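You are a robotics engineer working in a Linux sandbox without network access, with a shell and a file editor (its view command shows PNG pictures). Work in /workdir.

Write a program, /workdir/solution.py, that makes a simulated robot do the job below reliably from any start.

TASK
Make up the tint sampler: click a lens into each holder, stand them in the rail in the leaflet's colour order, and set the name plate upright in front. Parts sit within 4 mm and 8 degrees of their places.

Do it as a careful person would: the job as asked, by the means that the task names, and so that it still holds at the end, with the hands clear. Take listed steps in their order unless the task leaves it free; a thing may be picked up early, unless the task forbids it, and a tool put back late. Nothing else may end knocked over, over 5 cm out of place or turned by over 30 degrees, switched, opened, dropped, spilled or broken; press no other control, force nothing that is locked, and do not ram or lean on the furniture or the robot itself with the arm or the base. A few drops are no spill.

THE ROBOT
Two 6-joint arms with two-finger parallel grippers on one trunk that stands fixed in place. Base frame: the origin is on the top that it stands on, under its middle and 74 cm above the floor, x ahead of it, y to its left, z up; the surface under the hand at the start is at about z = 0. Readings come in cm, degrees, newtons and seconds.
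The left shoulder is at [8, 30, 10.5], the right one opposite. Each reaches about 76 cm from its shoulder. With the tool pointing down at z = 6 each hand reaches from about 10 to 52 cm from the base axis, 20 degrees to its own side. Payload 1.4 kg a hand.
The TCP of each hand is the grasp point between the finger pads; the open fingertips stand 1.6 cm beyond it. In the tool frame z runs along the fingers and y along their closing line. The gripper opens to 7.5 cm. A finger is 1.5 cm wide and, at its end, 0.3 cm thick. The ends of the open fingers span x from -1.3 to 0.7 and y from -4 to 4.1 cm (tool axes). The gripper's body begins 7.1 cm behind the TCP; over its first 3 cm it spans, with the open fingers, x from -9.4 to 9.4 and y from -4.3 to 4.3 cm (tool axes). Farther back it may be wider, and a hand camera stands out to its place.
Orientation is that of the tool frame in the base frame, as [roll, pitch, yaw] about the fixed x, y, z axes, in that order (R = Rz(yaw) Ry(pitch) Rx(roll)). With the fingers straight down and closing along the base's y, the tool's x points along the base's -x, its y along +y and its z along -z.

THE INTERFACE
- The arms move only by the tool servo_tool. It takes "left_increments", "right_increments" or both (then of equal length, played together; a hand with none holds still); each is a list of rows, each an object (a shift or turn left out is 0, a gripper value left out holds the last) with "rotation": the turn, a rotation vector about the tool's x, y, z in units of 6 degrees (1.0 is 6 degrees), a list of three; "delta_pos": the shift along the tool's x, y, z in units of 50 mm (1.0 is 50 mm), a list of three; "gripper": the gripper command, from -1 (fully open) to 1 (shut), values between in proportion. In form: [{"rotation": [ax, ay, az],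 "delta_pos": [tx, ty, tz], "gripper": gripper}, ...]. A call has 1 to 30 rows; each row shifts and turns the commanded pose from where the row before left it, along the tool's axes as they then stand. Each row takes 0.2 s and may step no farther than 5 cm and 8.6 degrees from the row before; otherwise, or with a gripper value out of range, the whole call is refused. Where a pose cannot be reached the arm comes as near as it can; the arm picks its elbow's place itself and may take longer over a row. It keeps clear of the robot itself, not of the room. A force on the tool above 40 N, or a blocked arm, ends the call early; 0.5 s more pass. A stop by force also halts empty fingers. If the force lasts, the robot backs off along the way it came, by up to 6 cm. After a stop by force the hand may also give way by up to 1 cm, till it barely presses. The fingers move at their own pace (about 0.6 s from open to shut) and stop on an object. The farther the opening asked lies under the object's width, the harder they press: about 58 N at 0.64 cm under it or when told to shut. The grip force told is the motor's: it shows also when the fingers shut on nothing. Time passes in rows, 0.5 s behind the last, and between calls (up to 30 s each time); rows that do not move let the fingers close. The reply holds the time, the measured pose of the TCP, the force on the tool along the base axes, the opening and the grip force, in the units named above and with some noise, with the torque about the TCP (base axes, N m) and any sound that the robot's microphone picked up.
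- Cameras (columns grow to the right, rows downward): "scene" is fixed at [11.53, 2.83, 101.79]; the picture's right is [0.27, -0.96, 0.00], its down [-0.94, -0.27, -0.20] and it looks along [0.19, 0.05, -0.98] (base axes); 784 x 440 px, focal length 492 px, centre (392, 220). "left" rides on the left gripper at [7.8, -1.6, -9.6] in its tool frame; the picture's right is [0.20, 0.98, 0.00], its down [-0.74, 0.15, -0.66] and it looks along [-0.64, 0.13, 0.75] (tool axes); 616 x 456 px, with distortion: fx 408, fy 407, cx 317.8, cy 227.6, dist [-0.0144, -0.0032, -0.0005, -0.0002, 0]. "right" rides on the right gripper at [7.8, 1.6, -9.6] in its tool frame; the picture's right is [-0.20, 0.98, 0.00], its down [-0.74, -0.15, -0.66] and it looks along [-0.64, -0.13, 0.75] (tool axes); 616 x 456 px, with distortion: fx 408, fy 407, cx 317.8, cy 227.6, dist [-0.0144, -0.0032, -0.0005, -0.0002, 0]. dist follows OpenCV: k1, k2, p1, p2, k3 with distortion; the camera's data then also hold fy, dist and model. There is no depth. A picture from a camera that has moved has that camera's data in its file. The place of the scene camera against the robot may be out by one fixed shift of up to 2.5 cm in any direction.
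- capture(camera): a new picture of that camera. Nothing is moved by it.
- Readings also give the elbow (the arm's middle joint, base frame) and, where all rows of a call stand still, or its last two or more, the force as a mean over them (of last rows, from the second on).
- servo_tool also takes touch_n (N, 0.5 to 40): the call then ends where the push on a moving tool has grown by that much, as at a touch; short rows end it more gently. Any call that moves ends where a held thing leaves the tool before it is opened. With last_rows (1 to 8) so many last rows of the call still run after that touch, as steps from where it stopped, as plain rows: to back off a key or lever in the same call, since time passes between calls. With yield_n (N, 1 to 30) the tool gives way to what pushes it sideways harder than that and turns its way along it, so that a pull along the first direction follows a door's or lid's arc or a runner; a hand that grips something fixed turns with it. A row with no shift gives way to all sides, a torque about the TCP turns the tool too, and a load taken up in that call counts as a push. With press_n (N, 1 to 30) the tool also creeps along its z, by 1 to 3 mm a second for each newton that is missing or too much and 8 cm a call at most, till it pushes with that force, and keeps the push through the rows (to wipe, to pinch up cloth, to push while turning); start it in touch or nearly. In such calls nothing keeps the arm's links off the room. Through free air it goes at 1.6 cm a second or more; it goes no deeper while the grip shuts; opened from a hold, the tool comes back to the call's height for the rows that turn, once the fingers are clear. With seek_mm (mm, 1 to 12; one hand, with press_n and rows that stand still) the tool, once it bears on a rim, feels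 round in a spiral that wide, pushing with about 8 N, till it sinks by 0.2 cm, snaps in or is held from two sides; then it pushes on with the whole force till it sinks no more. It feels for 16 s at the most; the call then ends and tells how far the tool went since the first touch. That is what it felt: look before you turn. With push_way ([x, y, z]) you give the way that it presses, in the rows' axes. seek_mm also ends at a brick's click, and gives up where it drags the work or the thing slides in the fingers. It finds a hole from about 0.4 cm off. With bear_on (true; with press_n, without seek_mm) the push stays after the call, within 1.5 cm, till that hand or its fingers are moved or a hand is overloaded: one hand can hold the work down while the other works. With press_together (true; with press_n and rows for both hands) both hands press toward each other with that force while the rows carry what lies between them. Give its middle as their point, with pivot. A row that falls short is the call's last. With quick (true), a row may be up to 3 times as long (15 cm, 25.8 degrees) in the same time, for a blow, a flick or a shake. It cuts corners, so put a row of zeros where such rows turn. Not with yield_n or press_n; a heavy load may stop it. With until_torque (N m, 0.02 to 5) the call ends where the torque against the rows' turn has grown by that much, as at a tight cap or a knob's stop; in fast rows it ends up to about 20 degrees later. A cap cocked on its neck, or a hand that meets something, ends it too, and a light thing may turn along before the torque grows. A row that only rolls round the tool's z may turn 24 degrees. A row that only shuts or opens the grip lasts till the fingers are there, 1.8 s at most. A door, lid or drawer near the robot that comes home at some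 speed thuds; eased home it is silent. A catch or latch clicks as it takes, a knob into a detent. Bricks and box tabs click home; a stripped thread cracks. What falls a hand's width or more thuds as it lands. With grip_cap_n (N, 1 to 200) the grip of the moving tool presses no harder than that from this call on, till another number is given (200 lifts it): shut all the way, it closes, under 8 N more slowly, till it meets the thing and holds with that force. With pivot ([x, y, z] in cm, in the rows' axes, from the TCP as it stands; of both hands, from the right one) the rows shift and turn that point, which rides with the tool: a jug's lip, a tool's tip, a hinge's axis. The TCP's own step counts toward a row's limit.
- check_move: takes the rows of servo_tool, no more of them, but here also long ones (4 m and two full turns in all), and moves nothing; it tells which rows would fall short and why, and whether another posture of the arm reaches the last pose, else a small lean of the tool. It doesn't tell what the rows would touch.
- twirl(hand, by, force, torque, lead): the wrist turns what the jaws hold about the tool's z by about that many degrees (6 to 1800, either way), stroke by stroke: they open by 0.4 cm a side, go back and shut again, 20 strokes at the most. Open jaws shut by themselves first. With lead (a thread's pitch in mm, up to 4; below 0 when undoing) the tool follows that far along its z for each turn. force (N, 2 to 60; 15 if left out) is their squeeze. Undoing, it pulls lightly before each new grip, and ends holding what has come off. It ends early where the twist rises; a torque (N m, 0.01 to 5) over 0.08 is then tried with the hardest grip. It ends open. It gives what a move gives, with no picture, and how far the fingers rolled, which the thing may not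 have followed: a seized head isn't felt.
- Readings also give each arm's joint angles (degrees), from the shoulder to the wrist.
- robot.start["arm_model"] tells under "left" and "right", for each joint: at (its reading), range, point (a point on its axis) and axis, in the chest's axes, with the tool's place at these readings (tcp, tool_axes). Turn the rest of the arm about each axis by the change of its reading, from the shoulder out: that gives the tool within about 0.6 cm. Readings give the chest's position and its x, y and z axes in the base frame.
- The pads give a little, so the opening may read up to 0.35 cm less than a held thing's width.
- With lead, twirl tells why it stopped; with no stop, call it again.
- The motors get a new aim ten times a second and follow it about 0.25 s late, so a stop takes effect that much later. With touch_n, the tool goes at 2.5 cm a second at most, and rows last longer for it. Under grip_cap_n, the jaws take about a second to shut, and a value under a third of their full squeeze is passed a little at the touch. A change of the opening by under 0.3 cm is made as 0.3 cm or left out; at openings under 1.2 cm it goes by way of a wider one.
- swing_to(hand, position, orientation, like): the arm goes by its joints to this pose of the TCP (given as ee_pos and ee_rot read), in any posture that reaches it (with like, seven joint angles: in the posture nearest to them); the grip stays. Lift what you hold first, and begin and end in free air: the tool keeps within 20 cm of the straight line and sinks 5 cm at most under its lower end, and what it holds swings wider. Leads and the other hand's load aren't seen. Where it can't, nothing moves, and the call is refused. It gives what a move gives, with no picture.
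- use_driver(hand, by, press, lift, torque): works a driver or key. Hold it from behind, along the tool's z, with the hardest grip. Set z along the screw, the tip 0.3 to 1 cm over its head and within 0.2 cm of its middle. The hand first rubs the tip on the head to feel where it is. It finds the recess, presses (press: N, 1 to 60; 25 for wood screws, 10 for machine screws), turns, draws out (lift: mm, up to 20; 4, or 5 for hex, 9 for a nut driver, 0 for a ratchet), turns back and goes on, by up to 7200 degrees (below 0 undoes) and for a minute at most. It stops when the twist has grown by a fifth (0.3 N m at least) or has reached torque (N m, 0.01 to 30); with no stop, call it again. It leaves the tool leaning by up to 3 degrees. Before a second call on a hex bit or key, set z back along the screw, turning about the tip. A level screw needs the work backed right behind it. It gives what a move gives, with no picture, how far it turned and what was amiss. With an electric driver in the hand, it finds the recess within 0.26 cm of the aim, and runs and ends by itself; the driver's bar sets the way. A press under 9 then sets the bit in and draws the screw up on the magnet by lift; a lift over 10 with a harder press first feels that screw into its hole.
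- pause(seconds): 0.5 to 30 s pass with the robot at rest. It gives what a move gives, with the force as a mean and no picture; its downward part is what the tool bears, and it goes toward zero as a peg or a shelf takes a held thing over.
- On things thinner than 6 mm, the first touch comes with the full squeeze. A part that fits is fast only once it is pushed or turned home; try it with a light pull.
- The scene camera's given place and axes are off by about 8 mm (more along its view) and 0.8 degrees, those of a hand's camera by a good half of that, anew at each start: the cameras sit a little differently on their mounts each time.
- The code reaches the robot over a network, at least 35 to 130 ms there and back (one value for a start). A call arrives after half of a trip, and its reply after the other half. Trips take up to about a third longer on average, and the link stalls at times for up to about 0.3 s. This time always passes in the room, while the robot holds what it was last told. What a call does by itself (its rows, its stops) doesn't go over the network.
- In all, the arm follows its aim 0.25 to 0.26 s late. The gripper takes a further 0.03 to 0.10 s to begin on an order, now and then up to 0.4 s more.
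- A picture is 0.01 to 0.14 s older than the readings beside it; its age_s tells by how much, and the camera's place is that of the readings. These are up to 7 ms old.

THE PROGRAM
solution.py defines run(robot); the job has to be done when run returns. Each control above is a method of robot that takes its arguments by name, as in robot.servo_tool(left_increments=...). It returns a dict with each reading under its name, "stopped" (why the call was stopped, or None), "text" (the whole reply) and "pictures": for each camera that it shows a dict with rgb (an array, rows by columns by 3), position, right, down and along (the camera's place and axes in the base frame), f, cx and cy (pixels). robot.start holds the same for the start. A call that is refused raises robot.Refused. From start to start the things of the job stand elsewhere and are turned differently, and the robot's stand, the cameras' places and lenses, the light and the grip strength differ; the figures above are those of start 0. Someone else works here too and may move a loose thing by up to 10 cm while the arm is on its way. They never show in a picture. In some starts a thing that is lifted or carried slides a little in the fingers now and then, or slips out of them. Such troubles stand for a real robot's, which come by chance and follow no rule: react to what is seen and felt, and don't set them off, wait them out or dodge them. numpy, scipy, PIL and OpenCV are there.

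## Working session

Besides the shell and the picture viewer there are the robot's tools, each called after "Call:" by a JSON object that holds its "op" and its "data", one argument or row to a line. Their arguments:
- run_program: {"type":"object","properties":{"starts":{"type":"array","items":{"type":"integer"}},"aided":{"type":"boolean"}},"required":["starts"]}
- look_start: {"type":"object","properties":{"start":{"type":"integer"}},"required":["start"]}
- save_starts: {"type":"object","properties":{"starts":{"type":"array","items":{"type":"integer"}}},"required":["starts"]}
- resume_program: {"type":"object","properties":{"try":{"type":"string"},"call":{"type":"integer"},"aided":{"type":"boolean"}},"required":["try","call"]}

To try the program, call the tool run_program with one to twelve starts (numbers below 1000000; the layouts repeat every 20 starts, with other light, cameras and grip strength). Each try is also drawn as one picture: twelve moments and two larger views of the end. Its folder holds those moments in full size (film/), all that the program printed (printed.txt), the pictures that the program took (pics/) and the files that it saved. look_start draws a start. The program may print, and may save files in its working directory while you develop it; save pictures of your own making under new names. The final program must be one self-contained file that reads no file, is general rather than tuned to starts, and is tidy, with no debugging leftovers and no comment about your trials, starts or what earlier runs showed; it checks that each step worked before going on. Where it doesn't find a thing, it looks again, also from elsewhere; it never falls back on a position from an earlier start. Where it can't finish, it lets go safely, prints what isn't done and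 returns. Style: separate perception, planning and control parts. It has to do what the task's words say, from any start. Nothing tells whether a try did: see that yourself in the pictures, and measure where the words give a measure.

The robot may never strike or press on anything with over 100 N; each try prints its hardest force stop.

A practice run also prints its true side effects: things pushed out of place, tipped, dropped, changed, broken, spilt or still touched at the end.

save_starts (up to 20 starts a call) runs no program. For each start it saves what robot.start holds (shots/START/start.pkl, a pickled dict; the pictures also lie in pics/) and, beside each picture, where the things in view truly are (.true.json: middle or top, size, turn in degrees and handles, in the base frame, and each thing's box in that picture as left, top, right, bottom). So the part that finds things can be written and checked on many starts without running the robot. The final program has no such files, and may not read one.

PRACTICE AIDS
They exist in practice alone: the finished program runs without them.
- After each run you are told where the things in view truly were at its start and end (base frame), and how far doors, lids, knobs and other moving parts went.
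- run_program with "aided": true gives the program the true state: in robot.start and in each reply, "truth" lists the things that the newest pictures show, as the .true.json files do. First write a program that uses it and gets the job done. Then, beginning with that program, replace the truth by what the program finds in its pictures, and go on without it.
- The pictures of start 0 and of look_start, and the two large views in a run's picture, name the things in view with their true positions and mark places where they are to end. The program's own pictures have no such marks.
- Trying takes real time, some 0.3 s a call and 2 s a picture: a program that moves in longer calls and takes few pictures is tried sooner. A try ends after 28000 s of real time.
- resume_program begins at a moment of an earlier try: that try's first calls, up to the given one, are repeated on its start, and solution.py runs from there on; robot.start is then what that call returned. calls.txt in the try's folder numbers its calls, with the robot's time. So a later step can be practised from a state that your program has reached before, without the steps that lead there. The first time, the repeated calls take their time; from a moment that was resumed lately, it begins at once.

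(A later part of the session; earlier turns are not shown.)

View /workdir/dev/m1.png

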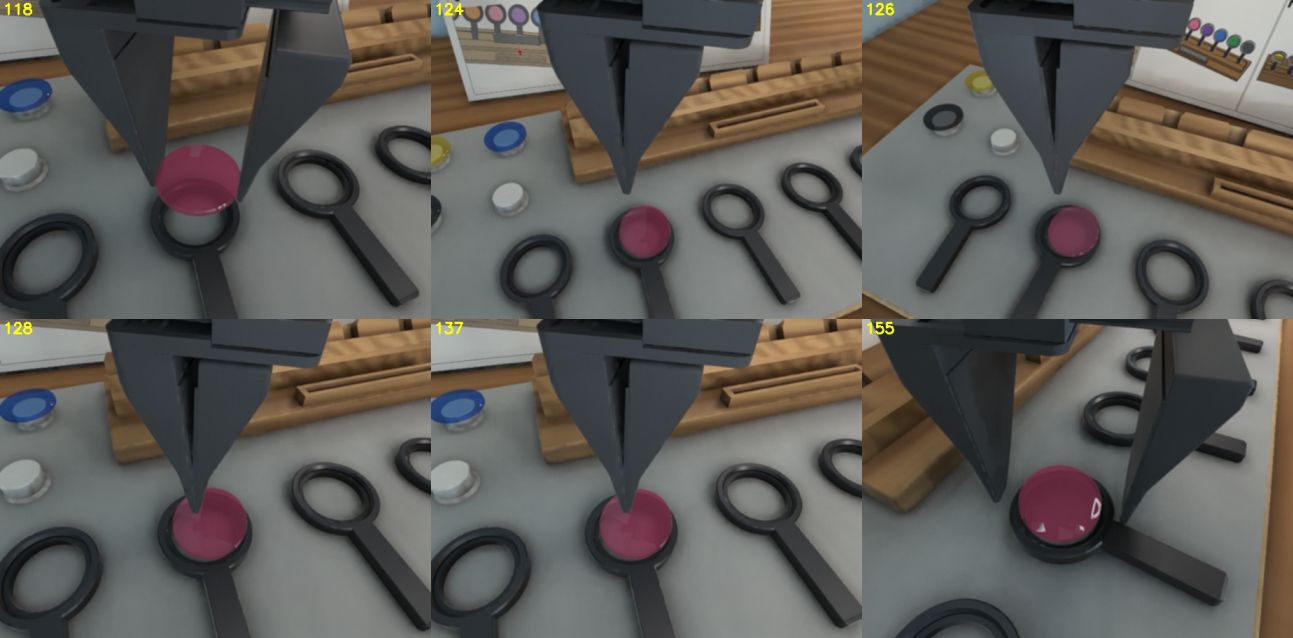

